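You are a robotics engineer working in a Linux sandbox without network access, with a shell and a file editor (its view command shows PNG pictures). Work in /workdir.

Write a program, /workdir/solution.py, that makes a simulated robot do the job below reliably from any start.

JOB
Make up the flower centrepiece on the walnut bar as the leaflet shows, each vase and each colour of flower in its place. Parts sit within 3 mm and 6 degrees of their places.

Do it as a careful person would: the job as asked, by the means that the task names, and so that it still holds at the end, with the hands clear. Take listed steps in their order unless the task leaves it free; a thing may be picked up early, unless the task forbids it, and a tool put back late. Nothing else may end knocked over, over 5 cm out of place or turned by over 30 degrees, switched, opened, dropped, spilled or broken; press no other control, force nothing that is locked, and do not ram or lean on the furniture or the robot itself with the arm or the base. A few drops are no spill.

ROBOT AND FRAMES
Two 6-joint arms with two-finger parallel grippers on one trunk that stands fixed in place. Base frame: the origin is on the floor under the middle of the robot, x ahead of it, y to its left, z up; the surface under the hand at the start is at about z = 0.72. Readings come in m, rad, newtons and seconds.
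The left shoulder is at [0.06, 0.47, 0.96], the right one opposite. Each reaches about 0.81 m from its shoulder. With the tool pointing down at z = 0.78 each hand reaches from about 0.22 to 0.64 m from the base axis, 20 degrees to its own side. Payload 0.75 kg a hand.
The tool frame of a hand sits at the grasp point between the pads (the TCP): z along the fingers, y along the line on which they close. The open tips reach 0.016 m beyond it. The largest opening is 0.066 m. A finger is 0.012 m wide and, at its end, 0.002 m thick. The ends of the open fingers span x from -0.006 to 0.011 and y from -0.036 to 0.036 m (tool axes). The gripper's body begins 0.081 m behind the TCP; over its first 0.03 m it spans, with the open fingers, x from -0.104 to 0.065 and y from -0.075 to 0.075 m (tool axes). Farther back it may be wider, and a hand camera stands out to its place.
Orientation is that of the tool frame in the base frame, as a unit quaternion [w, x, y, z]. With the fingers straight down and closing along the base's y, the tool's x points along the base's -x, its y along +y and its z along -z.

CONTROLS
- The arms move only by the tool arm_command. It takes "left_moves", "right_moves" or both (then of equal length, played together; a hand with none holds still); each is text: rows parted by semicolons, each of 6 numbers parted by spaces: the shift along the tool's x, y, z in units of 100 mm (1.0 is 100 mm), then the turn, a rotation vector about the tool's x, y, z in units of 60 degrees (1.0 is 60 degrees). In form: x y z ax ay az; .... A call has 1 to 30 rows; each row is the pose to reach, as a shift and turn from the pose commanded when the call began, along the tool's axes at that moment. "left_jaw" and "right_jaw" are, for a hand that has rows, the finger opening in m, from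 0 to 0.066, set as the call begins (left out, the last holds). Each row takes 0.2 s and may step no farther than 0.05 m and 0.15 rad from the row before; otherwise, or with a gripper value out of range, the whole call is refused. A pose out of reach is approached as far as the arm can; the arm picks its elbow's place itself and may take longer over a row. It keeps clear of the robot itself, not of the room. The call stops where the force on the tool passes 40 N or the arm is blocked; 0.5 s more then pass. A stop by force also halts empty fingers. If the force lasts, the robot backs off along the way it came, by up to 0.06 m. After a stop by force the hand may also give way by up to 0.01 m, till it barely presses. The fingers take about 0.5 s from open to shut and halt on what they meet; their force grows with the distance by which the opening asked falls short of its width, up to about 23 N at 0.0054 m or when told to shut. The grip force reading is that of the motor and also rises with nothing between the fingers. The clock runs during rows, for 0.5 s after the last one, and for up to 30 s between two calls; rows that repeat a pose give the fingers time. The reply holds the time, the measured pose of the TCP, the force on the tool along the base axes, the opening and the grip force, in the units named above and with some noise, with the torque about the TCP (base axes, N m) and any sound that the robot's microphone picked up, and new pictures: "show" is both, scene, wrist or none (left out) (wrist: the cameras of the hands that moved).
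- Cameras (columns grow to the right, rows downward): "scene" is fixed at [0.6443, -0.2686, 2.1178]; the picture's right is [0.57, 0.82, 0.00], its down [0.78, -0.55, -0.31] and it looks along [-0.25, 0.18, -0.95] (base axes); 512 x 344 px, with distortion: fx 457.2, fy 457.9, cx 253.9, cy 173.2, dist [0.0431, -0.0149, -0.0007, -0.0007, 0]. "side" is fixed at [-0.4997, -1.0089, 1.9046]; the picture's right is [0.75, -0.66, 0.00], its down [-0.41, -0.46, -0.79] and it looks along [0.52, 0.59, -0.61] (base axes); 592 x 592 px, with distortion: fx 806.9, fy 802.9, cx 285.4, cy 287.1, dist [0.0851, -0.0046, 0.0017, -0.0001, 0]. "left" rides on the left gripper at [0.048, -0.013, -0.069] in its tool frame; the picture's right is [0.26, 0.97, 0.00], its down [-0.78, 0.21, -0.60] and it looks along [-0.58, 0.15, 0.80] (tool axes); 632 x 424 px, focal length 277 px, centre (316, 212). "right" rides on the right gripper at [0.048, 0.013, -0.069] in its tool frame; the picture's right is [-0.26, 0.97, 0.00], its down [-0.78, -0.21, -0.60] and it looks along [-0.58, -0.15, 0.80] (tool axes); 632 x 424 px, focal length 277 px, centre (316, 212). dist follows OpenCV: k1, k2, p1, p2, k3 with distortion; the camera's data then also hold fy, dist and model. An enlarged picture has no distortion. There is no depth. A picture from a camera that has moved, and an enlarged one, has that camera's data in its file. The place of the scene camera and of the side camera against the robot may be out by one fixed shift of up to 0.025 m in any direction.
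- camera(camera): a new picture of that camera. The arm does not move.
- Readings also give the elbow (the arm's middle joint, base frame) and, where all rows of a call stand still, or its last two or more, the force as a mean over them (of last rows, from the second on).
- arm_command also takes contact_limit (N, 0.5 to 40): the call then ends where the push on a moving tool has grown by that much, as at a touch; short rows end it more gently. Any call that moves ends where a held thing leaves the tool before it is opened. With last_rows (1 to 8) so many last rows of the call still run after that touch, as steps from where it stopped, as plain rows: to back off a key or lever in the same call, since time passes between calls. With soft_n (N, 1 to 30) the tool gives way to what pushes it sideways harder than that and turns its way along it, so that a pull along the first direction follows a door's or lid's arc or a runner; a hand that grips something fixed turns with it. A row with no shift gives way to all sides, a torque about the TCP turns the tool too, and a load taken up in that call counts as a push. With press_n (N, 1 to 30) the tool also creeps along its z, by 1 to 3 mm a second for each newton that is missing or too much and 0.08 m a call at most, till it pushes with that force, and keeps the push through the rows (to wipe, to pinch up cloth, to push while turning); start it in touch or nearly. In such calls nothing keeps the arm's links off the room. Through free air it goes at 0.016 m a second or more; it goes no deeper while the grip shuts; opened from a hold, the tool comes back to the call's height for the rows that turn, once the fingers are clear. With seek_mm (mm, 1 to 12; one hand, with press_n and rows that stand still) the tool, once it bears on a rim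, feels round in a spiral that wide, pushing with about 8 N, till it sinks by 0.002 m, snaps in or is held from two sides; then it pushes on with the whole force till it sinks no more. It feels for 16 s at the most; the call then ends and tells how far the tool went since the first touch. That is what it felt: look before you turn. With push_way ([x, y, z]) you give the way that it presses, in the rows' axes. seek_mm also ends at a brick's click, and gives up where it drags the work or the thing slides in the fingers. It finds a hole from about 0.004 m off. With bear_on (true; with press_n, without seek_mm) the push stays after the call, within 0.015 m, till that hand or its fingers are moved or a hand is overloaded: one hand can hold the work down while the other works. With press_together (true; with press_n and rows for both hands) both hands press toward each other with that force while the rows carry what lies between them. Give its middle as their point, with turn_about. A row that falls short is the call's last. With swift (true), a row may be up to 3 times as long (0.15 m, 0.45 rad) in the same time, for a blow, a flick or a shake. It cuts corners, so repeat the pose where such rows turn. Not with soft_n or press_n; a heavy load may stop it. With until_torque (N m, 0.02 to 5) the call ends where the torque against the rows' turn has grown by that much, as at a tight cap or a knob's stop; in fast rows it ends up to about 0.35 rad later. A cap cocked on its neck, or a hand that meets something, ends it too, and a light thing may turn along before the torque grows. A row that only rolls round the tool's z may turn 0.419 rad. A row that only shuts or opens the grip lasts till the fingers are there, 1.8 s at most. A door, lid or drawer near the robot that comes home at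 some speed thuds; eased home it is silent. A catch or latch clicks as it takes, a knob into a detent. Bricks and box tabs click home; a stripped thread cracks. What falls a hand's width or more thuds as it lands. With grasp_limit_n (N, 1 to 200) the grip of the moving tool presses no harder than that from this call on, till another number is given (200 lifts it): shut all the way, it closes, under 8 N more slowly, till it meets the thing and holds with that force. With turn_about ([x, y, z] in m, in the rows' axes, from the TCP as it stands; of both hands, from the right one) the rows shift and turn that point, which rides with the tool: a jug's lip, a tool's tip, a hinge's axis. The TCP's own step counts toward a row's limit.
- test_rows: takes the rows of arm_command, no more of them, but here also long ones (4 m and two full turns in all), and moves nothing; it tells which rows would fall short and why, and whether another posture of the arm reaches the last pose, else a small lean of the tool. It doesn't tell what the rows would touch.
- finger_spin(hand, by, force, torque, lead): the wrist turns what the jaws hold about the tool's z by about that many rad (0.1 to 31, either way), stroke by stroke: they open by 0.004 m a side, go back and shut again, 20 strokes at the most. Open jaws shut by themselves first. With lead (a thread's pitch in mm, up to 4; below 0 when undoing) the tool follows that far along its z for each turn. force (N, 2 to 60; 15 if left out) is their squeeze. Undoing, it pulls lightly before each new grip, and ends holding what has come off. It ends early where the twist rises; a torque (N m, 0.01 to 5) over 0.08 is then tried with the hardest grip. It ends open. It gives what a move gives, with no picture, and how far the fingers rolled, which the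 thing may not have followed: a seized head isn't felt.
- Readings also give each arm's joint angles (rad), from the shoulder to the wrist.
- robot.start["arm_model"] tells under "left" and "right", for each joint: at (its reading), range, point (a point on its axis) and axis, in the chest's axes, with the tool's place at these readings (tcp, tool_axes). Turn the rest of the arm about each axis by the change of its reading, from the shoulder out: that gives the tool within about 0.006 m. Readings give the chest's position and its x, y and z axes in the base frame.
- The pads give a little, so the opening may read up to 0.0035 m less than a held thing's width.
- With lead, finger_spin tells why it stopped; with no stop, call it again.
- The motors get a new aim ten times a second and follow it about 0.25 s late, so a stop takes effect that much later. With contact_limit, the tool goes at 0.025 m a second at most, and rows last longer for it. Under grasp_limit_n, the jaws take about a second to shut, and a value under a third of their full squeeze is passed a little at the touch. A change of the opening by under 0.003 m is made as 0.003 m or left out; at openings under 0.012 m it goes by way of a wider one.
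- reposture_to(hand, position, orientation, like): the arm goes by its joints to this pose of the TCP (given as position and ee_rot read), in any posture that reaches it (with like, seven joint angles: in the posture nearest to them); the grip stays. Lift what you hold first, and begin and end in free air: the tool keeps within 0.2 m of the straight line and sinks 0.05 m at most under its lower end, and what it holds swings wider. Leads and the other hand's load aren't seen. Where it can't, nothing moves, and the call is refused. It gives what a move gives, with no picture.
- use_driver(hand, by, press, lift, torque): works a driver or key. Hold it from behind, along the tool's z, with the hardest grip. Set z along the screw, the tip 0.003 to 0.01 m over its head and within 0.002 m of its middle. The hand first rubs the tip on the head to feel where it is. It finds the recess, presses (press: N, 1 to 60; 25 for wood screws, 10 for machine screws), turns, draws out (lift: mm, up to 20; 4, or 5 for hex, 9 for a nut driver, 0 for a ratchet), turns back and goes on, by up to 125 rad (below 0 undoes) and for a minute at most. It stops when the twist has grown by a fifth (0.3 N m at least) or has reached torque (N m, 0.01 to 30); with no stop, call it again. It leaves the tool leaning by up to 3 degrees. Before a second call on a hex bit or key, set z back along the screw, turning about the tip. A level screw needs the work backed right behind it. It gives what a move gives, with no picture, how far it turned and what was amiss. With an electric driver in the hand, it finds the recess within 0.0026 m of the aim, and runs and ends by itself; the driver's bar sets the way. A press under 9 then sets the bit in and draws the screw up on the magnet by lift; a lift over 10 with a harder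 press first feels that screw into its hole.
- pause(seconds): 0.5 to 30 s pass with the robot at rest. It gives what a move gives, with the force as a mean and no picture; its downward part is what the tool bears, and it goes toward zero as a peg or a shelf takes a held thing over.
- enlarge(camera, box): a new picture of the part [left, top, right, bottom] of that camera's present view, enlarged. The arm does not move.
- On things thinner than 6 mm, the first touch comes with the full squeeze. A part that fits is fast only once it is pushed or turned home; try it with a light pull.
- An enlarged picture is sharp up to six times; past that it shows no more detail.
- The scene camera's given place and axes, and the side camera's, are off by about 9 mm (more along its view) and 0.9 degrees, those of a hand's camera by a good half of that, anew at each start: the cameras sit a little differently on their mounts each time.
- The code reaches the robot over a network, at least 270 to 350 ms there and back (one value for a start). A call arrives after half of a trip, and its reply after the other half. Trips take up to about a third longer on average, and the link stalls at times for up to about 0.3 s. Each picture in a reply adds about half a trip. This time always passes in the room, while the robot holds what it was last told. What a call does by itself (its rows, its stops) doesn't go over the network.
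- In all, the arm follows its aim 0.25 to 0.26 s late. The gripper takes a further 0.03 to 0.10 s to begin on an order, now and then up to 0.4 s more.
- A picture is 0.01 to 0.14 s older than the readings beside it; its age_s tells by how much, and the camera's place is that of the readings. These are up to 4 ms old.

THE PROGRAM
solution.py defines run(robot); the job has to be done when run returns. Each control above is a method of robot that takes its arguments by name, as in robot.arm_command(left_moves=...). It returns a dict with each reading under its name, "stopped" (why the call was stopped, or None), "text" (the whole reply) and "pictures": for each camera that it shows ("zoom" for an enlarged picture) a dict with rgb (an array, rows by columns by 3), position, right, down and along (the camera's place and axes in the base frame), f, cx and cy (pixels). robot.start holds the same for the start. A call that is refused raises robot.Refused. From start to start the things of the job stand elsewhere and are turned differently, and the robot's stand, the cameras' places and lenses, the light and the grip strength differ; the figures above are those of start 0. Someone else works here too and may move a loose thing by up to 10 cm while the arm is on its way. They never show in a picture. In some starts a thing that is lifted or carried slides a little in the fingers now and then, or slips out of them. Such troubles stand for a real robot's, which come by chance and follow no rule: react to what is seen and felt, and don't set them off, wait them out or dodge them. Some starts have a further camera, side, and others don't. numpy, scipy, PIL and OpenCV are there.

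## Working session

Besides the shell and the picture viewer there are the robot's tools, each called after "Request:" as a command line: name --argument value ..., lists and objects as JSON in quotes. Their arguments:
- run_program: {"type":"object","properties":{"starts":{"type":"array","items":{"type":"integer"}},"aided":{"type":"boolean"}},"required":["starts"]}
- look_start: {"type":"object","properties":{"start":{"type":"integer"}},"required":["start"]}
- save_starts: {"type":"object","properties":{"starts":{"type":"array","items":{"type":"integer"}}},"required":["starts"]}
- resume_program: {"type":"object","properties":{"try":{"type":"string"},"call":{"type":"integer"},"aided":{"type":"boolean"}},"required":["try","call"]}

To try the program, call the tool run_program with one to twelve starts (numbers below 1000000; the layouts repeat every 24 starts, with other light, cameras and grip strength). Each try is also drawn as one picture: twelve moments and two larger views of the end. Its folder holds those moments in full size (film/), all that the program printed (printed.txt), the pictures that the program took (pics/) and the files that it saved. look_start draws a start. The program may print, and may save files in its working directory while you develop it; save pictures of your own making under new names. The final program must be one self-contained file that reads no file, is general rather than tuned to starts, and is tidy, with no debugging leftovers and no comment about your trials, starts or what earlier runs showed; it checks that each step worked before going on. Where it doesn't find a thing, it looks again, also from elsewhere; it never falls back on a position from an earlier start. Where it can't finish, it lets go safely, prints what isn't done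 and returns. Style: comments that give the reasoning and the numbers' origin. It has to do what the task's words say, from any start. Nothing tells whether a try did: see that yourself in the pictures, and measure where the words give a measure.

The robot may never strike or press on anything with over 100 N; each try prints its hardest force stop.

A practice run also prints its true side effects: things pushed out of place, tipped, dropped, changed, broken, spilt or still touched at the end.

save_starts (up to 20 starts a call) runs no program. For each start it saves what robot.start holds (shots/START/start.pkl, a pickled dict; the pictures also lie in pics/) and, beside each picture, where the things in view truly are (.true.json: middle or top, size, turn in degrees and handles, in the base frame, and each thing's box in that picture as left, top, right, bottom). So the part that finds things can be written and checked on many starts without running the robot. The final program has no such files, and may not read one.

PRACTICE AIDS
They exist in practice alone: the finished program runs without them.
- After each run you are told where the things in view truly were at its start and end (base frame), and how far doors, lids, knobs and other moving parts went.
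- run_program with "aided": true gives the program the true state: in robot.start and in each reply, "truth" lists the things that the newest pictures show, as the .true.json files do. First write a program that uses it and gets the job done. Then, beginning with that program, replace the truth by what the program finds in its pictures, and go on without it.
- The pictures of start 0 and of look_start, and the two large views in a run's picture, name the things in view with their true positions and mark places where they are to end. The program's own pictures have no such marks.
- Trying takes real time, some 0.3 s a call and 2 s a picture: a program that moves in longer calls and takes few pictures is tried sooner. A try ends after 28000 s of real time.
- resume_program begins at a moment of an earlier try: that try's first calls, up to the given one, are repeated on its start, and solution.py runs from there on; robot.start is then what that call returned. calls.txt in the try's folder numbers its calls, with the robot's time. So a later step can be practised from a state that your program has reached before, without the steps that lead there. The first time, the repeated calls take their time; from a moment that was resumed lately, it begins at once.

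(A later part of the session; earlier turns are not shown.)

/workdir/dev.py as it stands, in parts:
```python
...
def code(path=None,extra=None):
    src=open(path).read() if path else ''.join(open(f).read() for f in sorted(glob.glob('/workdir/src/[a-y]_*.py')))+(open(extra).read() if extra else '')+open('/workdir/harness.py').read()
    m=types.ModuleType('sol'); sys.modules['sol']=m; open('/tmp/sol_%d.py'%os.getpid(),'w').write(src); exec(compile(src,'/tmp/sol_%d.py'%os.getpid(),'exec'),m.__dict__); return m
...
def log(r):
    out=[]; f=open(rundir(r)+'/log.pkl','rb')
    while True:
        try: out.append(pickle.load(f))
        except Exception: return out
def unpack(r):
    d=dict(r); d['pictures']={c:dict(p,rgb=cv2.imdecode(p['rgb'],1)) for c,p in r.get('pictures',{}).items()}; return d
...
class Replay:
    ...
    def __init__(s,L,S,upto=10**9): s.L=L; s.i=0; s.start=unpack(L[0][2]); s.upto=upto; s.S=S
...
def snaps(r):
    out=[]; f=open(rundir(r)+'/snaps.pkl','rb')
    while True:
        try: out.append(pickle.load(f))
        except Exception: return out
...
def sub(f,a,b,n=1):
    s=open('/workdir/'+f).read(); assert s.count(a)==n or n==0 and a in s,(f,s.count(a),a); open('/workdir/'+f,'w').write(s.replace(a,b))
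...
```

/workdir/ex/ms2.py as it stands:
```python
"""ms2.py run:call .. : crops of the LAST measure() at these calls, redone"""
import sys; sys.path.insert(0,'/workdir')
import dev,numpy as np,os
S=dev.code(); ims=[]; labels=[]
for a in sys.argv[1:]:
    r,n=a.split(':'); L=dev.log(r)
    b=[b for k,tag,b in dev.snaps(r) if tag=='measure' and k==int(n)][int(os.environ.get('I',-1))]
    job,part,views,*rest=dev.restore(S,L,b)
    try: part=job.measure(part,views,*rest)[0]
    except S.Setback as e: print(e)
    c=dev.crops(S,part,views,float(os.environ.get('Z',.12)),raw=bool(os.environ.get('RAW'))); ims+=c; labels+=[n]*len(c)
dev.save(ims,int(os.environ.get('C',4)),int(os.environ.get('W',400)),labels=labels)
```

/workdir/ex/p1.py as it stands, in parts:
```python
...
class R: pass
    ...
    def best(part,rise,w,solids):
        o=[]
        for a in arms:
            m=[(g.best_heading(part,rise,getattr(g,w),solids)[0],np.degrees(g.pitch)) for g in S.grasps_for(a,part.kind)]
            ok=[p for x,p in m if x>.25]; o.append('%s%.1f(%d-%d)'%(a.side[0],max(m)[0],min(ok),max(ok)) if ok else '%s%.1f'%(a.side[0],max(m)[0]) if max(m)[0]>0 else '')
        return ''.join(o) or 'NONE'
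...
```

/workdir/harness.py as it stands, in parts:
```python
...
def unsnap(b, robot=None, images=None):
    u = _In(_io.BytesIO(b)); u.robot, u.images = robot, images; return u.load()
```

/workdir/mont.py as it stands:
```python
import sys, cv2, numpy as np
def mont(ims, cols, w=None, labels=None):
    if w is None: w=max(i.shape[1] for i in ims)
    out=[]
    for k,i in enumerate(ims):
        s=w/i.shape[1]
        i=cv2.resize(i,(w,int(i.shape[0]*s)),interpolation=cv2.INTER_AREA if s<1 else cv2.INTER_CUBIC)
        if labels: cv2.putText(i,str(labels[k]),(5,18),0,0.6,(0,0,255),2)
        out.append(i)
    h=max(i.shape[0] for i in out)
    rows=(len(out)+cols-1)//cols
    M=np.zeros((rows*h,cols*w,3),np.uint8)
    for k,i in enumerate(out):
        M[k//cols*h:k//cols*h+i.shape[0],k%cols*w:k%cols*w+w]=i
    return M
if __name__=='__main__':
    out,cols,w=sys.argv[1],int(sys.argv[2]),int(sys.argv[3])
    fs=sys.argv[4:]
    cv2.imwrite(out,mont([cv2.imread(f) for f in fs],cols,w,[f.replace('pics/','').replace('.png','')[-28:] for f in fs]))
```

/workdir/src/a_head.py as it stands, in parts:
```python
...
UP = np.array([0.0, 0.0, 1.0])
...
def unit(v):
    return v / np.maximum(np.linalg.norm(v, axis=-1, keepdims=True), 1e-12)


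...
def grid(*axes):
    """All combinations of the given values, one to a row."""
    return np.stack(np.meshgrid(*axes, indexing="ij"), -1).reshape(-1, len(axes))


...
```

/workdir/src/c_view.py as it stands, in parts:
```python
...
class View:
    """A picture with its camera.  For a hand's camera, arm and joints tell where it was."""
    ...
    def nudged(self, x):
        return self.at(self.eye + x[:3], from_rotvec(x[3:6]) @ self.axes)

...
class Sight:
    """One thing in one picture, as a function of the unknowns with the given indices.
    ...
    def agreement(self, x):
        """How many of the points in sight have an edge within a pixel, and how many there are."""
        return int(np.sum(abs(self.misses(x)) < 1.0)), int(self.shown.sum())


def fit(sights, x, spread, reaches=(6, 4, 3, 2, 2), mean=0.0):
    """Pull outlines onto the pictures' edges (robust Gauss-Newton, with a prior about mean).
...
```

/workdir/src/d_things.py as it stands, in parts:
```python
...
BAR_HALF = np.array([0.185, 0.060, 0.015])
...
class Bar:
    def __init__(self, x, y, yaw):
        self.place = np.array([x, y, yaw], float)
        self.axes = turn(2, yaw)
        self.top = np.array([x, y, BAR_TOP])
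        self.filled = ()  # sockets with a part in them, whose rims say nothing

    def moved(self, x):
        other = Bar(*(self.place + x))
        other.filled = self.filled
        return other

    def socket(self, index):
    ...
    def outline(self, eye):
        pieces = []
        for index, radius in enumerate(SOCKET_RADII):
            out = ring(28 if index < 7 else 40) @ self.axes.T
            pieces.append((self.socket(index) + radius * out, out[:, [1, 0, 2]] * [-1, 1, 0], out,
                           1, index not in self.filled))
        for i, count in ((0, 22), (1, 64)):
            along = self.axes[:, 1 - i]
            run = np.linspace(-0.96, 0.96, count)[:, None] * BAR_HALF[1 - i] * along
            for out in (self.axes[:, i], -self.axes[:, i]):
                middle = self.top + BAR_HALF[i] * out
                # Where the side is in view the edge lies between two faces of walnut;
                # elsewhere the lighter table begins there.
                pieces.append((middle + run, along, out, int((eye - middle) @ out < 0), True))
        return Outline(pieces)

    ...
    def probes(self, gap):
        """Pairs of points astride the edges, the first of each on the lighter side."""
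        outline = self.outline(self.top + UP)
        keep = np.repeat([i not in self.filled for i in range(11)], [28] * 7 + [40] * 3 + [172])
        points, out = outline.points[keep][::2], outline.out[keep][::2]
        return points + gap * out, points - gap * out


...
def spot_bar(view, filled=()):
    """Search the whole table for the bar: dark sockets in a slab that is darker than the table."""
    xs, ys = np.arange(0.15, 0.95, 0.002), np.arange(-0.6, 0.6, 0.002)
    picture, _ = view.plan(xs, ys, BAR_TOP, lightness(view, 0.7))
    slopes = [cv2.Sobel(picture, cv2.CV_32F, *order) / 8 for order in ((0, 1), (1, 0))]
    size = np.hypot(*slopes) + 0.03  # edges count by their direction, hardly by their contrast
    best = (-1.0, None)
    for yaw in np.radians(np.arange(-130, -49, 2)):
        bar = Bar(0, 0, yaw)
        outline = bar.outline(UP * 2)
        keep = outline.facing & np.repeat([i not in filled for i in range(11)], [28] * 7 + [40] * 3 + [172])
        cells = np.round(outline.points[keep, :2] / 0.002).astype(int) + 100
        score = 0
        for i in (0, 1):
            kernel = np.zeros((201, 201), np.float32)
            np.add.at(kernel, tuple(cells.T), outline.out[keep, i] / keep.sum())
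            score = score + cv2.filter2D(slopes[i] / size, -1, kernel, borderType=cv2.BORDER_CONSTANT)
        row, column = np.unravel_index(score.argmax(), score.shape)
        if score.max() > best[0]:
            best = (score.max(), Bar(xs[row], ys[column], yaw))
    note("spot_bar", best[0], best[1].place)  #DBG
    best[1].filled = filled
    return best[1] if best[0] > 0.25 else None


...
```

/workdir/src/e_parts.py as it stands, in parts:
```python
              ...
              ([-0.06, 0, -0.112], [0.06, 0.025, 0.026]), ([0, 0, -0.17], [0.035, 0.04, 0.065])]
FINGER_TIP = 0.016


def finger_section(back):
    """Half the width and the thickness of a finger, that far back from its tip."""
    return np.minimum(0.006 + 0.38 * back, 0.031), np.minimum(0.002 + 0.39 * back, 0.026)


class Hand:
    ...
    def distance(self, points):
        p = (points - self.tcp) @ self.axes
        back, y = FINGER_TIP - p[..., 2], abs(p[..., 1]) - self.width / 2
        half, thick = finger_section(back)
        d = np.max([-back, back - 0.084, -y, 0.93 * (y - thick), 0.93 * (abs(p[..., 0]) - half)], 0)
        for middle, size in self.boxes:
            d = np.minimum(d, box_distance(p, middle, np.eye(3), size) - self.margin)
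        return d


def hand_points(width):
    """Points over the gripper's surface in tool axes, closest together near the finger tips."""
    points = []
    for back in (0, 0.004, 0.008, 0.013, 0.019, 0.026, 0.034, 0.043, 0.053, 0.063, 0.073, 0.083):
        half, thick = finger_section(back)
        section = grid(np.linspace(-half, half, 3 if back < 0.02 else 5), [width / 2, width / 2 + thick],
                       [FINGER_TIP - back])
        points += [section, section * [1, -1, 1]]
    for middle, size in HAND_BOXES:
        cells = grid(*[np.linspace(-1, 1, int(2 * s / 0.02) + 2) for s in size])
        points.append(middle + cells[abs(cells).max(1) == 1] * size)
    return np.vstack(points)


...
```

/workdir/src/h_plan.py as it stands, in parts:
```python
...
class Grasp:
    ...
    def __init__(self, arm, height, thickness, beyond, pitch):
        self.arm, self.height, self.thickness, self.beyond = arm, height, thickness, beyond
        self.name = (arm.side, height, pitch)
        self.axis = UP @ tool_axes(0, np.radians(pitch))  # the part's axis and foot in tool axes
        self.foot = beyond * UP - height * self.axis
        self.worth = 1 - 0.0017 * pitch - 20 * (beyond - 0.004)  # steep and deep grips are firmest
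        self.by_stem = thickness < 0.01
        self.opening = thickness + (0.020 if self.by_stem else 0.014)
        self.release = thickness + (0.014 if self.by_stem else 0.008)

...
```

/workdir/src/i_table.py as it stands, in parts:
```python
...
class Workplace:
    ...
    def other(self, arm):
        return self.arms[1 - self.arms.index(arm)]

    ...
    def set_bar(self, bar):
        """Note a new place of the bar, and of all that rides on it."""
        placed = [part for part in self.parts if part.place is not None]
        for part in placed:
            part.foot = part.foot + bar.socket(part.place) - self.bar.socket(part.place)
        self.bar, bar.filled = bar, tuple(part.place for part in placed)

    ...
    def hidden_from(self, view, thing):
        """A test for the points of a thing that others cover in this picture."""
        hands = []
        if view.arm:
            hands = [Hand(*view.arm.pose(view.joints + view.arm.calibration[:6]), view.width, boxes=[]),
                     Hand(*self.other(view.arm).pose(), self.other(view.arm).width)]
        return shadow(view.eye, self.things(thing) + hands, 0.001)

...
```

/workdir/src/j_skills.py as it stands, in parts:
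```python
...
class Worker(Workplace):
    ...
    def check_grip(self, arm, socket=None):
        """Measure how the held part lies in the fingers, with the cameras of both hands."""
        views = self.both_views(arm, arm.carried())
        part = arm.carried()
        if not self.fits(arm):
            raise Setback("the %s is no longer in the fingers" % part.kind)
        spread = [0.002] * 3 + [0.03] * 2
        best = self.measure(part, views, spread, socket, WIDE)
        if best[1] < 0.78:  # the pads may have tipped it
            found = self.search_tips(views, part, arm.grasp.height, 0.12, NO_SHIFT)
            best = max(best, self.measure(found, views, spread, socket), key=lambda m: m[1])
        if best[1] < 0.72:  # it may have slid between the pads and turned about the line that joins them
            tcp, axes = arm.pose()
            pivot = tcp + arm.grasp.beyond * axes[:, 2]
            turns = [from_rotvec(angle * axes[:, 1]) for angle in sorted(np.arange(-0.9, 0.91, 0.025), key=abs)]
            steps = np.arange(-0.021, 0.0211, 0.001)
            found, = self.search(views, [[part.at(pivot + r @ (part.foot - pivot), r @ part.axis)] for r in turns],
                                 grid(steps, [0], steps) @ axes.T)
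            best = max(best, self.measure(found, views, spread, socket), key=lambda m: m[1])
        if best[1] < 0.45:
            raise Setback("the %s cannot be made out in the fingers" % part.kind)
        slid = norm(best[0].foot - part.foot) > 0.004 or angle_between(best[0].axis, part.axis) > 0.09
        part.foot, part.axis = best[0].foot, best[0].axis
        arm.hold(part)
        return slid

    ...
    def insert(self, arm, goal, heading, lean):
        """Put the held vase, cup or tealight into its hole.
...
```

```bash
cd /workdir && cp -r src src_025 && python3 - <<'E'
import dev
dev.sub('src/e_parts.py','''FINGER_TIP = 0.016
''','''FINGER_TIP, FINGER_MIDDLE = 0.016, 0.0035  # where the fingers end along z, and where they lie along x
''')
dev.sub('src/e_parts.py','np.minimum(0.006 + 0.38 * back, 0.031)','np.minimum(0.005 + 0.42 * back, 0.031)')
dev.sub('src/e_parts.py','''        d = np.max([-back, back - 0.084, -y, 0.93 * (y - thick), 0.93 * (abs(p[..., 0]) - half)], 0)''','''        x = abs(p[..., 0] - FINGER_MIDDLE)
        d = np.max([-back, back - 0.084, -y, 0.93 * (y - thick), 0.93 * (x - half)], 0)''')
dev.sub('src/e_parts.py','''        section = grid(np.linspace(-half, half, 3 if back < 0.02 else 5), [width / 2, width / 2 + thick],
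                       [FINGER_TIP - back])''','''        section = grid(FINGER_MIDDLE + np.linspace(-half, half, 3 if back < 0.02 else 5),
                       [width / 2, width / 2 + thick], [FINGER_TIP - back])''')
dev.sub('src/h_plan.py','''        self.foot = beyond * UP - height * self.axis
''','''        self.pads = np.array([FINGER_MIDDLE, 0, beyond])  # the point between the pads that holds it
        self.foot = self.pads - height * self.axis
''')
dev.sub('src/h_plan.py','''        self.arm, self.height, self.thickness, self.beyond = arm, height, thickness, beyond''','''        self.arm, self.height, self.thickness, self.pitch = arm, height, thickness, pitch''')
dev.sub('src/j_skills.py','pivot = tcp + arm.grasp.beyond * axes[:, 2]','pivot = tcp + axes @ arm.grasp.pads')
E
grep -n "beyond" src/*.py | head -20; cat ex/tips.py; python3 ex/fl2.py 025 | head -70
```

```text
src/b_arm.py:12:# A soft joint comes to rest off its aim: it sags under the weight beyond it, and friction holds it
src/e_parts.py:16:    beyond = np.maximum(low - along, along - high)
src/e_parts.py:17:    return np.hypot(np.maximum(out, 0), np.maximum(beyond, 0)) + np.minimum(np.maximum(out, beyond), 0)
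src/h_plan.py:19:# point lies beyond the TCP (low parts are taken with the very tips), and the pitches of the hand in
src/h_plan.py:81:    def __init__(self, arm, height, thickness, beyond, pitch):
src/h_plan.py:85:        self.pads = np.array([FINGER_MIDDLE, 0, beyond])  # the point between the pads that holds it
src/h_plan.py:87:        self.worth = 1 - 0.0017 * pitch - 20 * (beyond - 0.004)  # steep and deep grips are firmest
import sys; sys.path.insert(0,'/workdir')
import dev,numpy as np,os,cv2,glob
S=dev.code(); ims=[]; lab=[]
for d in sorted(glob.glob('/workdir/runs/025*'))[:int(sys.argv[1])]:
    r=d.split('/')[-1]; L=dev.log(r); done=set()
    for k,tag,b in dev.snaps(r):
        if tag!='measure' or len(done)==2: continue
        job,part,views,*rest=S.unsnap(b)
        v=views[0]
        if v.arm.side in done or v.arm.held or not .035<v.width<.045: continue
        job,part,views,*rest=dev.restore(S,L,b); v=views[0]; done.add(v.arm.side)
        tcp,axes=v.arm.pose(v.joints+v.arm.calibration[:6]); K=4
        im=cv2.resize(v.rgb,None,fx=K,fy=K,interpolation=cv2.INTER_CUBIC); im=(255*(im/255.)**.55).astype(np.uint8)
        for sg in (1,-1):
            for y in (0,1):
                pts=[[.0025+s*(.0045+.42*back),sg*(v.width/2+y*(.002+.39*back)),.016-back] for s,back in ((1,.03),(1,0),(-1,0),(-1,.03))]
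                px=(v.project(tcp+np.array(pts)@axes.T)+.5)*K-.5
                cv2.polylines(im,[px.round().astype(np.int32)],False,(0,255,0) if y else (255,0,255),1)
        c=(v.project(tcp+.012*axes[:,2])*K).astype(int); ims.append(im[c[1]-170:c[1]+170,c[0]-340:c[0]+340]); lab.append(r[9:]+v.arm.side[0]+str((1000*v.arm.calibration[9:12]).round(1)))
dev.save(ims,3,530,labels=lab)
24 1976 l/0 fl0 lean.Y -1.0 1( 0, 0) 1( 1,-0) 1( 1,-0) 1( 1,-0)
27 1140 r/0 fl6 lean.Y  1.0 1( 0, 0) 3(-0, 2) 8(-3,-3) 8(-3,-3)
29 1044 r/0 fl5 lean.Y -0.7    -        -        -        -    
32 1296 r/0 fl6 lean.Y  1.0 1( 0, 0) 3(-1, 2) 3(-1, 2) 3(-1, 2)
24 1009 r/20 fl5 lean.Y -0.5 2( 0, 0) 3( 1,-1) 3( 1,-1) 3( 1,-1)
24 1119 r/20 fl6 lean.Y  0.9 2( 0, 0) 3(-0, 1) 3(-1, 1) 3(-1, 1)
24 1558 r/20 fl5 lean.Y -0.9 3( 0, 0) 5( 0,-2) 5( 1,-1) 5( 1,-1)
24 1917 l/20 fl0 lean.Y -0.9 1( 0, 0) 1( 1, 0) 1( 1, 0) 1( 1, 0)
27  943 r/20 fl5 lean.Y -0.4 2( 0, 0) 5( 1, 2) 8( 1, 5) 8( 1, 5)
27 1095 r/20 fl6 lean.Y  0.9 2( 0, 0) 8(-4, 1) 9(-4, 1) 9(-4, 1)
27 1356 r/20 fl5 lean.Y -0.9 2( 0, 0) 4( 3, 1) 4( 3, 1) 4( 3, 1)
27 1423 l/20 fl0 lean.Y -0.9 2( 0, 0) 3(-2,-1) 3(-2, 0) 3(-2, 0)
27 1513 l/20 fl0 lean.Y -0.9 2( 0, 0) 4( 1,-2) 4( 1,-2) 4( 1,-2)
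27 1601 l/20 fl0 lean.Y -0.9 1( 0, 0) 2(-1,-1) 2(-1,-1) 2(-1,-1)
29  999 r/20 fl5 lean.Y -0.7 1( 0, 0) 5( 1, 1) 9(-5,-3) 9(-5,-3)
31 1096 r/20 fl6 lean.Y  0.9 1( 0, 0) 5(-4,-1) 9(-4,-1) 9(-4,-1)
32  947 r/20 fl5 lean.Y -0.8 3( 0, 0) 7( 1, 1) 7( 1, 1) 7( 1, 1)
32 1251 r/20 fl6 lean.Y  0.9 2( 0, 0) 4(-2, 1) 5(-4,-2) 5(-4,-2)
32 1980 r/20 fl5 lean.Y -1.0 2( 0, 0) 9(-7, 1) 9(-7, 1) 9(-7, 1)
24  785 r/35 fl3 lean.Y -0.6 2( 0, 0) 2( 0,-1) 2( 0,-1) 2( 0,-1)
27  858 r/35 fl3 lean.Y -0.6 1( 0, 0) 2( 0, 0) 2( 0, 0) 2( 0, 0)
27  985 r/35 fl5 lean.Y -0.5 2( 0, 0) 2( 1,-0) 2( 1,-0) 2( 1,-0)
27 1183 r/35 fl6 lean.Y  0.9 2( 0, 0) 3(-1, 1) 3(-1, 1) 3(-1, 1)
29  836 r/35 fl3 lean.Y -0.8 4( 0, 0) 8( 4,-2) 8( 4,-2) 8( 4,-2)
29  959 l/35 fl1 lean.Y  0.5 2( 0, 0) 4( 1, 1) 4( 1, 1) 4( 1, 1)
31  989 r/35 fl5 lean.Y -0.7 2( 0, 0) 3( 0, 0) 3( 0, 0) 3( 0, 0)
31 1137 r/35 fl6 lean.Y  0.9 1( 0, 0) 5(-4,-1) 8(-4,-1) 8(-4,-1)
32  776 r/35 fl3 lean.Y -0.9 2( 0, 0) 8( 7, 3) 8( 7, 3) 8( 7, 3)
32  895 l/35 fl1 lean.Y  0.5 2( 0, 0) 4( 1, 1) 4( 1, 1) 4( 1, 1)
32 1057 r/35 fl5 lean.Y -0.9 2( 0, 0) 8( 5,-0) 8( 5,-0) 8( 5,-0)
32 1340 r/35 fl6 lean.Y  1.0 2( 0, 0) 4(-1, 2) 4(-1, 2) 4(-1, 2)
32 1536 l/35 fl1 lean.Y  0.9 2( 0, 0) 3( 1, 1) 3( 1, 1) 3( 1, 1)
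32 1687 l/35 fl1 lean.Y  0.9 1( 0, 0) 4( 0, 1) 4( 0, 1) 4( 0, 1)
32 1784 l/35 fl1 lean.Y  0.8 2( 0, 0) 3( 0, 1) 3( 0, 1) 3( 0, 1)
32 1895 l/35 fl1 lean.Y  0.9 1( 0, 0) 3( 2, 1) 4( 3, 0) 4( 3, 0)
32 2031 r/35 fl5 lean.Y -0.9 2( 0, 0) 9(-7, 1) 9(-7, 1) 9(-7, 1)
36 1069 r/35 fl3 lean.Y -0.8 2( 0, 0) 2(-1,-1) 2(-1,-1) 2(-1,-1)
24  838 l/50 fl3 lean.Y  0.6 2( 0, 0) 9( 3,-4) 9( 3,-4) 9( 3,-4)
24  886 r/50 fl3 lean.Y -0.2 2( 0, 0) 4( 0,-2) 4( 0,-2) 4( 0,-2)
27  908 r/50 fl1 lean.Y -0.4 2( 0, 0) 3( 1, 0) 3( 1, 0) 3( 1, 0)
29  879 l/50 fl3 lean.Y  0.9 3( 0, 0) 3( 0, 1) 3( 0, 1) 3( 0, 1)
31  885 r/50 fl3 lean.Y -0.7 2( 0, 0) 3( 0, 0) 3( 0, 0) 3( 0, 0)
31  947 l/50 fl1 lean.Y  0.3 2( 0, 0) 4( 1,-0) 4( 1,-0) 4( 1,-0)
31 1050 l/50 fl0 lean.Y -0.8 1( 0, 0) 4(-1,-2) 4(-1,-1) 4(-1,-1)
31 1183 r/50 fl6 lean.Y  1.0 1( 0, 0) 3(-2, 0) 3(-2, 0) 3(-2, 0)
32  834 l/50 fl3 lean.Y  0.3 2( 0, 0) 3( 1, 0) 3( 1, 0) 3( 1, 0)
32 1117 r/50 fl5 lean.Y -0.4 2( 0, 0) 3( 1,-0) 3( 1,-0) 3( 1,-0)
32 1581 l/50 fl0 lean.Y -0.9 2( 0, 0) 3(-0,-1) 4(-1,-2) 4(-1,-2)
32 2083 r/50 fl5 lean.Y -1.0 2( 0, 0) 3( 0, 0) 3( 0, 0) 3( 0, 0)
24  958 l/62 fl1 lean.Y -0.1 2( 0, 0) 4( 1, 1) 4( 1, 1) 4( 1, 1)
24 1073 l/62 fl0 lean.Y -1.0 1( 0, 0) 4( 4,-2) 4( 4,-2) 4( 4,-2)
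24 1730 l/62 fl0 lean.Y -1.0 1( 0, 0) 8( 6, 7) 8( 6, 7) 8( 6, 7)
27 1052 l/62 fl0 lean.Y -1.0 2( 0, 0) 3(-1,-2) 3(-1,-2) 3(-1,-2)
31 1533 l/62 fl1 lean.Y  0.1 2( 0, 0) 5( 2, 0) 5( 2, 0) 5( 2, 0)
32 1201 l/62 fl0 lean.Y -1.0 2( 0, 0) 2( 2, 0) 2( 2, 0) 2( 2, 0)
24 1208 r/72 fl2 lean.Y  0.0 2( 0, 0) 4(-1,-1) 4(-1,-1) 4(-1,-1)
24 1265 r/72 fl4 lean.Y -0.0 2( 0, 0) 5(-1,-2) 5(-1,-2) 5(-1,-2)
24 1381 r/72 fl4 lean.Y -0.0 2( 0, 0) 4(-1, 1) 4(-1, 1) 4(-1, 1)
24 1870 l/72 fl0 lean.Y -1.0 2( 0, 0) 8( 4, 6) 8( 4, 4) 8( 4, 4)
27 1225 r/72 fl2 lean.Y -0.0 2( 0, 0) 3(-1, 0) 4(-1,-3) 4(-1,-3)
27 1269 r/72 fl4 lean.Y -0.0 2( 0, 0) 4(-1, 0) 4(-1, 0) 4(-1, 0)
31 1252 l/72 fl2 lean.Y -0.1 2( 0, 0) 3(-1, 1) 3(-1, 1) 3(-1, 1)
31 1292 r/72 fl4 lean.Y -0.1 2( 0, 0) 4(-2, 0) 4(-2, 0) 4(-2, 0)
31 1638 l/72 fl1 lean.Y  0.1 1( 0, 0) 4( 2,-0) 4( 2,-0) 4( 2,-0)
32 1407 l/72 fl2 lean.Y -0.1 1( 0, 0) 4(-2, 0) 4(-2, 0) 4(-2, 0)
32 1445 r/72 fl4 lean.Y  0.1 2( 0, 0) 3(-1,-0) 3(-1,-0) 3(-1,-0)
24 1309 r/80 fl4 lean.Y -0.0 1( 0, 0) 4(-3, 2) 8(-2, 6) 8(-2, 6)
```

```bash
cd /workdir && python3 - <<'E'
import dev
dev.sub('src/d_things.py','''                # Where the side is in view the edge lies between two faces of walnut;
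                # elsewhere the lighter table begins there.
                pieces.append((middle + run, along, out, int((eye - middle) @ out < 0), True))
''','''                # Where the side is in view, the top's edge lies between two faces of walnut and
                # the lighter table begins at the foot; elsewhere it begins at the top's edge.
                in_view = unit(eye - middle) @ out
                pieces.append((middle + run, along, out, int(in_view < 0), True))
                pieces.append((middle + run - 2 * BAR_HALF[2] * UP, along, out, 1, in_view > 0.06))
''')
dev.sub('src/d_things.py','''        keep = np.repeat([i not in self.filled for i in range(11)], [28] * 7 + [40] * 3 + [172])
        points, out = outline.points[keep][::2], outline.out[keep][::2]
''','''        points, out = outline.points[outline.facing][::2], outline.out[outline.facing][::2]
''')
dev.sub('src/d_things.py','''        bar = Bar(0, 0, yaw)
        outline = bar.outline(UP * 2)
        keep = outline.facing & np.repeat([i not in filled for i in range(11)], [28] * 7 + [40] * 3 + [172])
''','''        outline = Bar(0, 0, yaw, filled).outline(UP * 2)
        keep = outline.facing
''')
dev.sub('src/d_things.py','''Bar(xs[row], ys[column], yaw))''','''Bar(xs[row], ys[column], yaw, filled))''')
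dev.sub('src/d_things.py','''    best[1].filled = filled
''','')
dev.sub('src/d_things.py','''    def __init__(self, x, y, yaw):
''','''    def __init__(self, x, y, yaw, filled=()):
''')
dev.sub('src/d_things.py','''        self.filled = ()  # sockets''','''        self.filled = filled  # sockets''')
dev.sub('src/d_things.py','''        other = Bar(*(self.place + x))
        other.filled = self.filled
        return other
''','''        return Bar(*(self.place + x), self.filled)
''')
E
cat > ex/fb.py <<'E'
"""find_bar offline on all scene bar zooms of a run: narrow vs wide"""
import sys; sys.path.insert(0,'/workdir')
import dev,numpy as np,glob,re
S=dev.code()
for d in sorted(glob.glob('/workdir/runs/%s*'%sys.argv[1])):
    r=d.split('/')[-1]; L=dev.log(r); SN=dev.snaps(r); o=[]
    calls=[int(l.split()[0][1:]) for l in open(d+'/notes.txt') if 'find_bar' in l]
    b0=None
    for n in calls[::int(sys.argv[2])]:
        nxt=[b for k,tag,b in SN if k>=n and tag=='advance']
        if not nxt: continue
        J=S.unsnap(nxt[0])[0]; b0=b0 or J.bar
        J.set_bar(S.Bar(*b0.place)); bar=J.bar
        view=S.View(dev.unpack(L[n][2])['pictures']['zoom']).nudged(J.camera.correction); s=''
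        for R in ((2,2),S.WIDE):
            sight=S.Sight(lambda x:(view,bar.moved(x)),range(3),J.hidden_from(view,bar)); x,_=S.fit([sight],np.zeros(3),[.005,.005,.02],R)
            a,t=sight.agreement(x); e=np.r_[x[:2]@bar.axes[:2,:2],.15*x[2]]*1000
            s+=' %d/%d(%s)'%(a,t,','.join('%.1f'%v for v in e))
        o.append('%d:'%n+s)
    print(r[9:],' | '.join(o))
E
python3 ex/fb.py 025 7
```

```text
24 49: 481/485(0.1,0.1,-0.0) 481/485(0.1,0.1,-0.0) | 324: 341/344(0.1,0.1,-0.1) 341/344(0.1,0.1,-0.1) | 557: 199/207(0.1,0.2,-0.1) 200/207(0.1,0.2,-0.1) | 847: 160/165(0.1,0.3,-0.1) 160/165(0.1,0.3,-0.0) | 1274: 157/161(0.2,0.3,-0.1) 157/161(0.2,0.3,-0.1) | 1600: 154/161(0.1,0.3,0.0) 154/161(0.1,0.3,0.0)
26 48: 545/548(-0.1,-0.1,0.0) 545/548(-0.1,-0.1,0.0) | 319: 406/408(-0.1,-0.2,0.0) 406/408(-0.1,-0.2,0.0) | 600: 228/230(-0.1,-0.0,-0.1) 228/230(-0.1,-0.0,-0.1) | 804: 228/230(-0.3,0.1,-0.1) 228/230(-0.3,0.1,-0.1)
27 48: 476/521(-0.0,-0.0,-0.0) 476/521(-0.0,-0.0,-0.0) | 274: 369/400(-0.0,0.0,-0.0) 369/400(-0.0,0.0,-0.0) | 578: 264/276(-0.1,0.0,-0.1) 263/276(-0.1,0.0,-0.0) | 866: 178/188(-0.1,0.1,-0.1) 179/188(-0.0,0.1,-0.1) | 1192: 167/173(-0.1,0.1,-0.2) 166/173(-0.1,0.1,-0.2)
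28 48: 345/429(0.1,-0.1,-0.0) 345/429(0.1,-0.1,-0.0) | 352: 227/303(-0.0,-0.1,0.0) 227/303(-0.0,-0.1,0.0) | 408: 224/303(-0.0,-0.1,0.1) 224/303(-0.0,-0.1,0.0)
29 49: 552/552(-0.1,0.1,-0.0) 552/552(-0.1,0.1,-0.0) | 307: 389/389(-0.1,0.1,-0.0) 389/389(-0.1,0.1,-0.0) | 548: 247/247(-0.1,0.2,-0.1) 247/247(-0.1,0.2,-0.1) | 887: 207/207(-0.0,0.2,-0.1) 207/207(-0.0,0.2,-0.0) | 1104: 207/207(0.0,0.3,-0.1) 207/207(0.0,0.3,-0.0)
30 48: 478/488(-0.0,-0.0,-0.0) 478/488(-0.0,-0.0,-0.0) | 277: 334/346(-0.1,-0.0,-0.0) 334/346(-0.1,-0.0,-0.0) | 558: 197/211(-0.1,-0.1,-0.1) 197/211(-0.1,-0.1,-0.1) | 816: 155/170(-0.3,0.1,-0.1) 155/170(-0.3,0.1,-0.1)
31 48: 467/488(0.0,0.0,-0.0) 467/488(0.0,0.0,-0.0) | 347: 321/345(-0.0,0.0,-0.0) 321/345(-0.0,0.0,-0.0) | 628: 153/169(0.4,0.9,-0.5) 153/169(0.4,0.9,-0.5) | 955: 151/169(0.1,1.0,-0.5) 151/169(0.1,1.0,-0.5) | 1356: 148/157(0.3,1.1,-0.5) 148/157(0.3,1.1,-0.5)
32 48: 550/552(-0.0,0.1,0.0) 550/552(-0.0,0.1,0.0) | 308: 383/383(-0.0,0.1,-0.0) 383/383(-0.0,0.1,-0.0) | 587: 195/195(-0.0,0.3,0.0) 193/195(-0.1,0.3,0.0) | 955: 194/195(-0.1,0.3,0.0) 194/195(-0.1,0.3,0.0) | 1416: 189/191(-0.2,0.3,0.0) 189/191(-0.2,0.3,0.0) | 1988: 188/188(-0.3,0.3,0.0) 188/188(-0.3,0.3,0.0)
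34 48: 549/552(0.0,0.1,-0.0) 549/552(0.0,0.1,0.0) | 290: 417/421(-0.0,0.1,-0.0) 417/421(-0.0,0.1,-0.0) | 567: 242/244(-0.0,0.2,-0.1) 242/244(-0.0,0.2,-0.1) | 746: 201/204(-0.1,0.2,-0.1) 201/204(-0.1,0.2,-0.1)
35 48: 488/552(0.0,0.0,-0.0) 488/552(0.0,0.0,-0.0) | 322: 373/439(-0.1,0.0,0.0) 373/439(-0.1,0.0,0.0) | 581: 188/355(1.0,-1.1,-0.3) 272/355(1.3,-2.8,-2.5) | 848: 116/235(0.9,-0.5,-0.2) 134/235(1.3,1.3,-2.4) | 1288: 122/235(-0.3,-0.2,-0.3) 168/235(-0.3,-1.7,-2.2)
36 48: 490/552(0.0,0.0,-0.0) 490/552(0.0,0.0,-0.0) | 374: 351/388(0.1,0.4,-0.4) 351/388(0.1,0.4,-0.4) | 678: 215/246(0.1,0.5,-0.4) 215/246(0.1,0.5,-0.4) | 920: 171/206(0.2,0.5,-0.3) 172/206(0.2,0.5,-0.3)
37 48: 529/549(0.1,0.0,0.0) 528/549(0.1,0.0,0.0) | 348: 375/382(-0.0,0.1,-0.0) 373/382(-0.0,0.1,-0.0) | 631: 178/194(-0.4,0.3,0.0) 180/194(-0.4,0.3,0.0) | 733: 183/196(-0.3,0.4,-0.0) 182/196(-0.4,0.4,-0.1)
```

```bash
cd /workdir && python3 - <<'E'
import dev,numpy as np,glob
for d in sorted(glob.glob('runs/025*')):
    r=d.split('/')[-1]; L=dev.log(r); last=None; o=[]
    for i,(n,k,rep) in enumerate(L):
        b=[t for t in rep.get('truth',[]) if 'bar' in t['name']]
        if b:
            v=np.r_[np.array(b[0]['centre'][:2])*1000,b[0]['yaw']]
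            if last is None: v0=v
            if last is None or abs(v-last).max()>.9: o.append('%d:%s'%(i,(v-v0).round(1).tolist())); last=v
    print(r,' '.join(o[1:]))
E
grep -n "" runs/025_start35/notes.txt | awk -F'[][]' '{split($2,a," "); if (a[1]>=470 && a[1]<=580) print}' | grep -v way | cut -c1-170 | head -70
```

```text
025_start24 
025_start26 508:[0.0, 0.0, -1.0] 759:[1.0, 0.0, -1.0]
025_start27 605:[1.0, 0.0, 0.0]
025_start28 
025_start29 
025_start30 
025_start31 536:[1.0, 0.0, 0.0]
025_start32 625:[1.0, 0.0, 0.0]
025_start34 
025_start35 456:[-3.0, 0.0, -1.0] 977:[-2.0, 0.0, -1.0] 1190:[-2.0, 1.0, -1.0] 1341:[-1.0, 1.0, -1.0]
025_start36 274:[1.0, 0.0, 0.0]
025_start37 88:[0.0, -1.0, 0.0] 140:[0.0, 0.0, 0.0]
334:[473 1098s] measure short [[53, 60], [30, 62], [27, 27], [94, 107]] [ -0.3   0.5   0.1  80.  -12.9   1.   -0.7  -3.3]
335:[473 1098s] measure short [[27, 64], [22, 49], [27, 27], [94, 107]] [ 1.  -0.6  0.5 32.  -4.8 -0.4  0.4 -0.5]
336:[473 1098s] measure short [[37, 78], [22, 34], [27, 27], [95, 107]] [  1.    1.4  -0.5 -10.4 -11.7   0.2  -0.3  -0.2]
337:[476 1105s] home [-2.5  0.3  5.7] [ 5.8 -1.9]
338:[477 1109s] slid [ 0.9 -0.5 -7. ] [ 6.4 -1.7]
339:[478 1112s] upright [  0.6  -0.5 -13.3] [0.2 0.4]
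340:[481 1114s] measure short [[27, 49], [30, 48], [40, 49], [67, 69]] [ 2.  -0.7  0.2 -0.9  6.  -0.8  0.4  3. ]
341:[481 1114s] measure short [[32, 49], [14, 33], [46, 52], [67, 69]] [-0.4 -0.4  0.1 81.7 20.8  0.1  0.1  1.2]
342:[481 1114s] measure short [[29, 57], [12, 25], [47, 52], [70, 71]] [  0.8   0.4   0.6 -10.6 -28.2   0.2  -0.1  -0.4]
343:[481 1114s] seen [  0.7  -3.1 -13.1] [0.5 0.6]
344:[482 1120s] SETBACK the short would not go in
347:[486 1136s] find_bar 324 347 [-0.5 -0.6 -1.2]
348:[489 1136s] survey False 20 {'short': 2, 'white': 2, 'red': 3, 'yellow': 2, 'tealight': 3, 'cup': 3}
349:[489 1136s] === plan short None 4 held 0.6485 direct 0.5005 relay 0
352:[491 1151s] watch left 0.2227 0.2600 [-162.393   28.   ]
353:[496 1162s] measure short [[45, 60], [12, 68], [0, 2], [91, 101]] [-1.   0.7 -0.1 18.2 -5.1 -1.  -1.7 -3.5]
354:[496 1162s] measure short [[49, 60], [11, 48], [0, 2], [91, 100]] [-2.3 -0.   0.3 -0.2 17.8 -1.4 -0.2 -2.1]
355:[496 1162s] measure short [[53, 111], [5, 25], [0, 2], [90, 100]] [ -1.8   0.6   0.6  -5.4 -19.3   1.5   0.8   0.4]
356:[496 1162s] insert short 4 right 0.1100 [ 1.02  0.76  1.6  -1.58  0.89  2.15]
357:[500 1170s] measure short [[49, 60], [19, 71], [24, 27], [82, 90]] [-0.1 -0.3 -0.4 21.7  5.1  1.2  1.3  2. ]
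358:[500 1170s] measure short [[25, 63], [44, 87], [17, 24], [88, 89]] [  0.5   0.1  -0.  -29.1   3.3  -0.3  -1.3  -1. ]
359:[500 1170s] measure short [[46, 60], [55, 63], [19, 27], [87, 89]] [ 1.6 -0.5 -0.1  7.1  3.9  1.   1.6 -0.3]
360:[502 1176s] home [-2.2  0.3  4.8] [ 6.4 -1.8]
361:[503 1180s] slid [ 0.1 -1.5 -6.3] [ 7.  -1.7]
362:[504 1183s] upright [  0.5  -0.9 -13.1] [-0.1  0.1]
363:[507 1186s] measure short [[33, 52], [31, 37], [25, 35], [56, 60]] [-0.8 -0.2 -0.1 12.7  0.1  0.4 -0.8 -0.6]
364:[507 1186s] measure short [[42, 51], [20, 37], [21, 33], [52, 55]] [ 1.   0.1  0.4 46.8 -0.4 -0.7  0.3  0.9]
365:[507 1186s] measure short [[22, 48], [11, 20], [26, 35], [55, 58]] [  1.4   0.5   0.6 -29.2 -21.9   0.1  -0.1   0.8]
366:[507 1186s] seen [  0.2   0.  -13.3] [ 0.3 -0.3]
367:[507 1186s] inserted short 4 0
368:[512 1196s] measure short [[53, 70], [42, 102], [53, 58], [86, 97]] [  1.4  -0.5  -1.1  -3.9 -11.9  -0.4   0.1   0.7]
369:[512 1196s] measure short [[45, 70], [82, 102], [53, 58], [88, 97]] [ 0.2 -0.5 -1.  30.9 -6.   0.  -0.   0.2]
370:[512 1196s] END short 4 [ 0.5 -0.6  0. ] [ 0.7 -0.1] 0.7384
373:[516 1212s] find_bar 298 319 [-0.9 -0.6  1.4]
374:[519 1212s] survey False 20 {'white': 2, 'red': 3, 'short': 1, 'yellow': 2, 'tealight': 3, 'cup': 3}
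375:[519 1212s] === plan short None 6 free 0.9617 direct 0 relay 0.9617
377:[519 1212s] watch left 0.3729 0.1700 [-4.8856 56.    ]
378:[521 1226s] measure short [[126, 134]] [ 0.8  0.5 -1.1 -0.3 -0.6]
379:[521 1226s] locate [ 1.8  1.5 -1.1] 0.9403
380:[521 1226s] take short ('left', 0.062, 15) 40.0000 1.0514
382:[523 1230s] measure short [[121, 134]] [ 0.5  1.1 -0.6 -0.4 -0.3]
383:[523 1230s] locate [-0.5  0.1 -0.6] 0.9030
384:[528 1238s] shut [-1.6 -0.2  0.8] 0.0249
385:[529 1240s] === plan short None 6 held 0.9617 direct 0 relay 0.9617
388:[531 1250s] watch right 0.0933 0.4200 [33.3038 28.    ]
389:[536 1262s] measure short [[103, 106], [64, 90]] [-0.3 -0.7  0.2  6.8  1.4]
390:[538 1266s] stood [ 1.6  0.4 -1.9] [-0.1 -0.4]
393:[543 1283s] find_bar 297 319 [-0.9 -0.6  1.5]
394:[546 1283s] survey False 20 {'white': 2, 'red': 3, 'short': 1, 'yellow': 2, 'tealight': 3, 'cup': 3}
395:[546 1283s] === plan short None 6 free 0.9617 direct 0.9617 relay 0
397:[546 1283s] watch right 0.3741 0.1700 [ 1.3626 56.    ]
398:[548 1296s] measure short [[118, 134]] [ 1.9  1.2 -0.7 -0.7  1.1]
399:[548 1296s] locate [ 1.9  1.2 -0.7] 0.8806
400:[548 1296s] take short ('right', 0.062, 15) 56.0000 1.0989
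402:[550 1301s] measure short [[111, 134]] [ 1.   0.7 -0.5 -0.6  0.9]
403:[550 1301s] locate [ 0.  -0.3 -0.5] 0.8284
404:[553 1307s] shut [-1.4 -0.9  0.4] 0.0251
405:[554 1308s] === plan short None 6 held 0.9617 direct 0.9490 relay 0
408:[555 1316s] watch left 0.4892 0.2100 [-188.157   20.   ]
409:[561 1329s] measure short [[89, 105], [69, 79], [77, 80], [50, 50]] [ 0.7 -0.8  1.4  1.2 -4.9 -0.2 -1.1  1.1]
410:[561 1329s] insert short 6 right 0.1100 [ 0.55  0.58  1.51  0.14  0.94 -0.56]
411:[565 1334s] measure short [[86, 106], [65, 74], [68, 73], [52, 52]] [-0.4 -0.3  0.6  0.8  0.9 -0.4  0.  -0.2]
412:[567 1337s] home [-3.4  0.1  6.5] [6.7 0.3]
413:[568 1341s] slid [-0.4 -0.6 -7.8] [7.8 0.4]
414:[569 1344s] upright [  0.4  -0.  -13.8] [-0.1 -0.2]
415:[572 1347s] measure short [[76, 78], [33, 42], [56, 63], [52, 59]] [ 0.   0.1 -0.6 18.8 32.7  0.3  0.   0.4]
416:[572 1347s] seen [ -1.2  -0.9 -14.3] [1.8 1. ]
417:[572 1347s] inserted short 6 0
418:[577 1355s] measure short [[96, 103], [60, 70], [82, 83], [48, 49]] [-0.6 -0.5 -0.1  1.9  7.1 -0.2  0.1  0.3]
419:[577 1355s] END short 6 [ 1.  -0.3 -0.1] [-0.4  0. ] 0.9017
```

```bash
cd /workdir && I=0 W=400 python3 ex/ms2.py 025_start35:473 025_start35:496 025_start35:500 025_start35:512; grep -v way runs/025_start35/notes.txt | awk -F'[][]' '{split($2,a," "); if (a[1]>=425 && a[1]<=472) print}' | cut -c1-150
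```

```text
[0 0s] measure short [[51, 58], [29, 63], [27, 27], [91, 104]] [ -0.4   0.5   0.   72.5 -10.8   1.1  -0.7  -3.5]
[0 0s] measure short [[49, 56], [11, 68], [2, 2], [84, 94]] [ -2.4   0.9  -1.2   6.1 -13.   -1.1  -2.7  -4.2]
[0 0s] measure short [[48, 58], [22, 72], [17, 24], [74, 83]] [ 0.2 -0.  -0.5 53.1  0.8  0.6 -0.   1.1]
[0 0s] measure short [[53, 70], [42, 102], [53, 58], [83, 101]] [  1.4  -0.5  -1.1  -3.1 -12.6  -0.5   0.1   0.9]
[427 1001s] measure short [[52, 61], [29, 66], [31, 32], [92, 109]] [-0.1 -0.2 -0.3 53.6 -1.7 -0.9  2.1  2.1]
[427 1001s] measure short [[33, 65], [30, 64], [31, 32], [93, 109]] [  0.1   0.2   0.7 -29.8 -21.4   0.    0.1   0.6]
[427 1001s] measure short [[48, 84], [21, 37], [32, 33], [97, 109]] [ -0.2   0.9  -0.5 -33.8 -19.3   0.4  -0.3  -0.4]
[428 1006s] home [-1.5  1.1  4.4] [ 5.7 -2. ]
[429 1010s] slid [ 0.8 -2.1 -6.9] [ 6.3 -1.5]
[430 1013s] upright [  0.9  -1.7 -12.9] [-0.3  0.3]
[433 1015s] measure short [[32, 53], [30, 47], [48, 53], [78, 80]] [  1.7  -0.8   1.   10.8 -21.7  -0.6   0.2   2.8]
[433 1015s] measure short [[24, 52], [30, 47], [48, 53], [77, 79]] [  1.   -0.4   0.9  22.8 -17.3  -0.1  -0.    1. ]
[433 1015s] measure short [[25, 52], [21, 38], [48, 53], [78, 79]] [ 0.5 -0.7  0.  31.  -5.9  0.   0.   0.3]
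[433 1015s] seen [  1.5  -3.2 -11.9] [-1.  -0.8]
[438 1026s] measure short [[43, 65], [19, 58], [25, 25], [92, 104]] [-1.3  0.7 -0.5 59.7 22.3  0.6 -0.4 -3.2]
[438 1026s] measure short [[35, 69], [9, 38], [25, 25], [94, 105]] [ 0.5  1.1  0.4 20.8 10.9  0.1 -0.  -1.1]
[438 1026s] measure short [[38, 90], [12, 40], [25, 25], [93, 105]] [  1.    0.8   0.8  15.5 -12.5  -0.    0.1  -0.4]
[439 1030s] home [-2.9  0.3  4.9] [ 6.  -2.1]
[440 1034s] slid [ 0.8 -0.2 -6.5] [ 6.3 -2.2]
[441 1037s] upright [  1.   -0.7 -12.4] [-0.5  0.2]
[444 1040s] measure short [[18, 51], [33, 53], [45, 53], [71, 72]] [ 1.9 -1.   0.9  3.   7.3 -0.8  0.3  2.9]
[444 1040s] measure short [[32, 51], [21, 42], [48, 53], [68, 70]] [-0.3 -0.3  0.5 68.5 24.1  0.   0.   1.3]
[444 1040s] measure short [[22, 51], [32, 53], [47, 53], [67, 69]] [ 0.9 -0.7  1.1 -2.8 21.4 -0.1  0.   0.3]
[444 1040s] seen [ -0.4  -3.1 -11.8] [1.8 0.6]
[449 1049s] measure short [[36, 59], [25, 63], [20, 21], [93, 106]] [  0.6  -0.5   0.   34.1 -59.    0.7  -0.2  -2.1]
[449 1049s] measure short [[33, 62], [12, 44], [14, 20], [96, 107]] [ -0.4   0.7   0.1  22.5 -13.7  -0.3  -0.8  -2.1]
[449 1049s] measure short [[40, 67], [7, 37], [22, 22], [95, 106]] [  1.    1.   -0.5  20.4 -30.7   0.8   0.5  -0.4]
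[450 1054s] home [-2.2  0.8  5.7] [ 6.  -1.8]
[451 1058s] slid [ 0.5  0.1 -7.6] [ 6.7 -1.9]
[452 1061s] upright [  1.2  -1.1 -11.1] [-0.3  0.3]
[455 1064s] measure short [[32, 57], [31, 55], [49, 51], [54, 56]] [  0.9   0.4   1.1 -17.9  44.8  -0.8   0.4   1.2]
[455 1064s] measure short [[34, 59], [31, 55], [50, 52], [54, 57]] [ 0.4  0.7  1.1  0.5 33.5 -0.1  0.   0.5]
[455 1064s] measure short [[43, 59], [22, 36], [52, 52], [54, 58]] [ 0.7  0.1  0.6  5.6 27.7  0.2 -0.1 -0.6]
[455 1064s] seen [  0.2  -1.8 -12.4] [-3.   9.9]
[460 1075s] measure short [[56, 62], [41, 58], [16, 20], [89, 100]] [  2.4   0.1   0.4  20.4  -6.8  -1.8  -0.1 -10.2]
[463 1079s] home [-1.8  0.5  4.8] [ 5.8 -2.1]
[464 1083s] slid [-0.1 -1.6 -7.2] [ 6.5 -2.1]
[465 1086s] upright [ -0.3  -0.9 -13.8] [0.1 0.2]
[468 1089s] measure short [[37, 49], [24, 38], [45, 50], [82, 82]] [ 1.5 -0.  -0.1 -3.2  7.1 -1.5 -0.2 -2.5]
[468 1089s] measure short [[32, 49], [14, 26], [45, 50], [78, 80]] [ 0.4  0.2  0.  27.8  6.6  0.  -0.1 -0.6]
[468 1089s] measure short [[33, 49], [10, 18], [45, 50], [78, 80]] [-0.1 -0.1  0.8 -6.8 -5.1 -0.   0.   0. ]
[468 1089s] seen [  1.3  -3.6 -14. ] [0.4 0.7]
```

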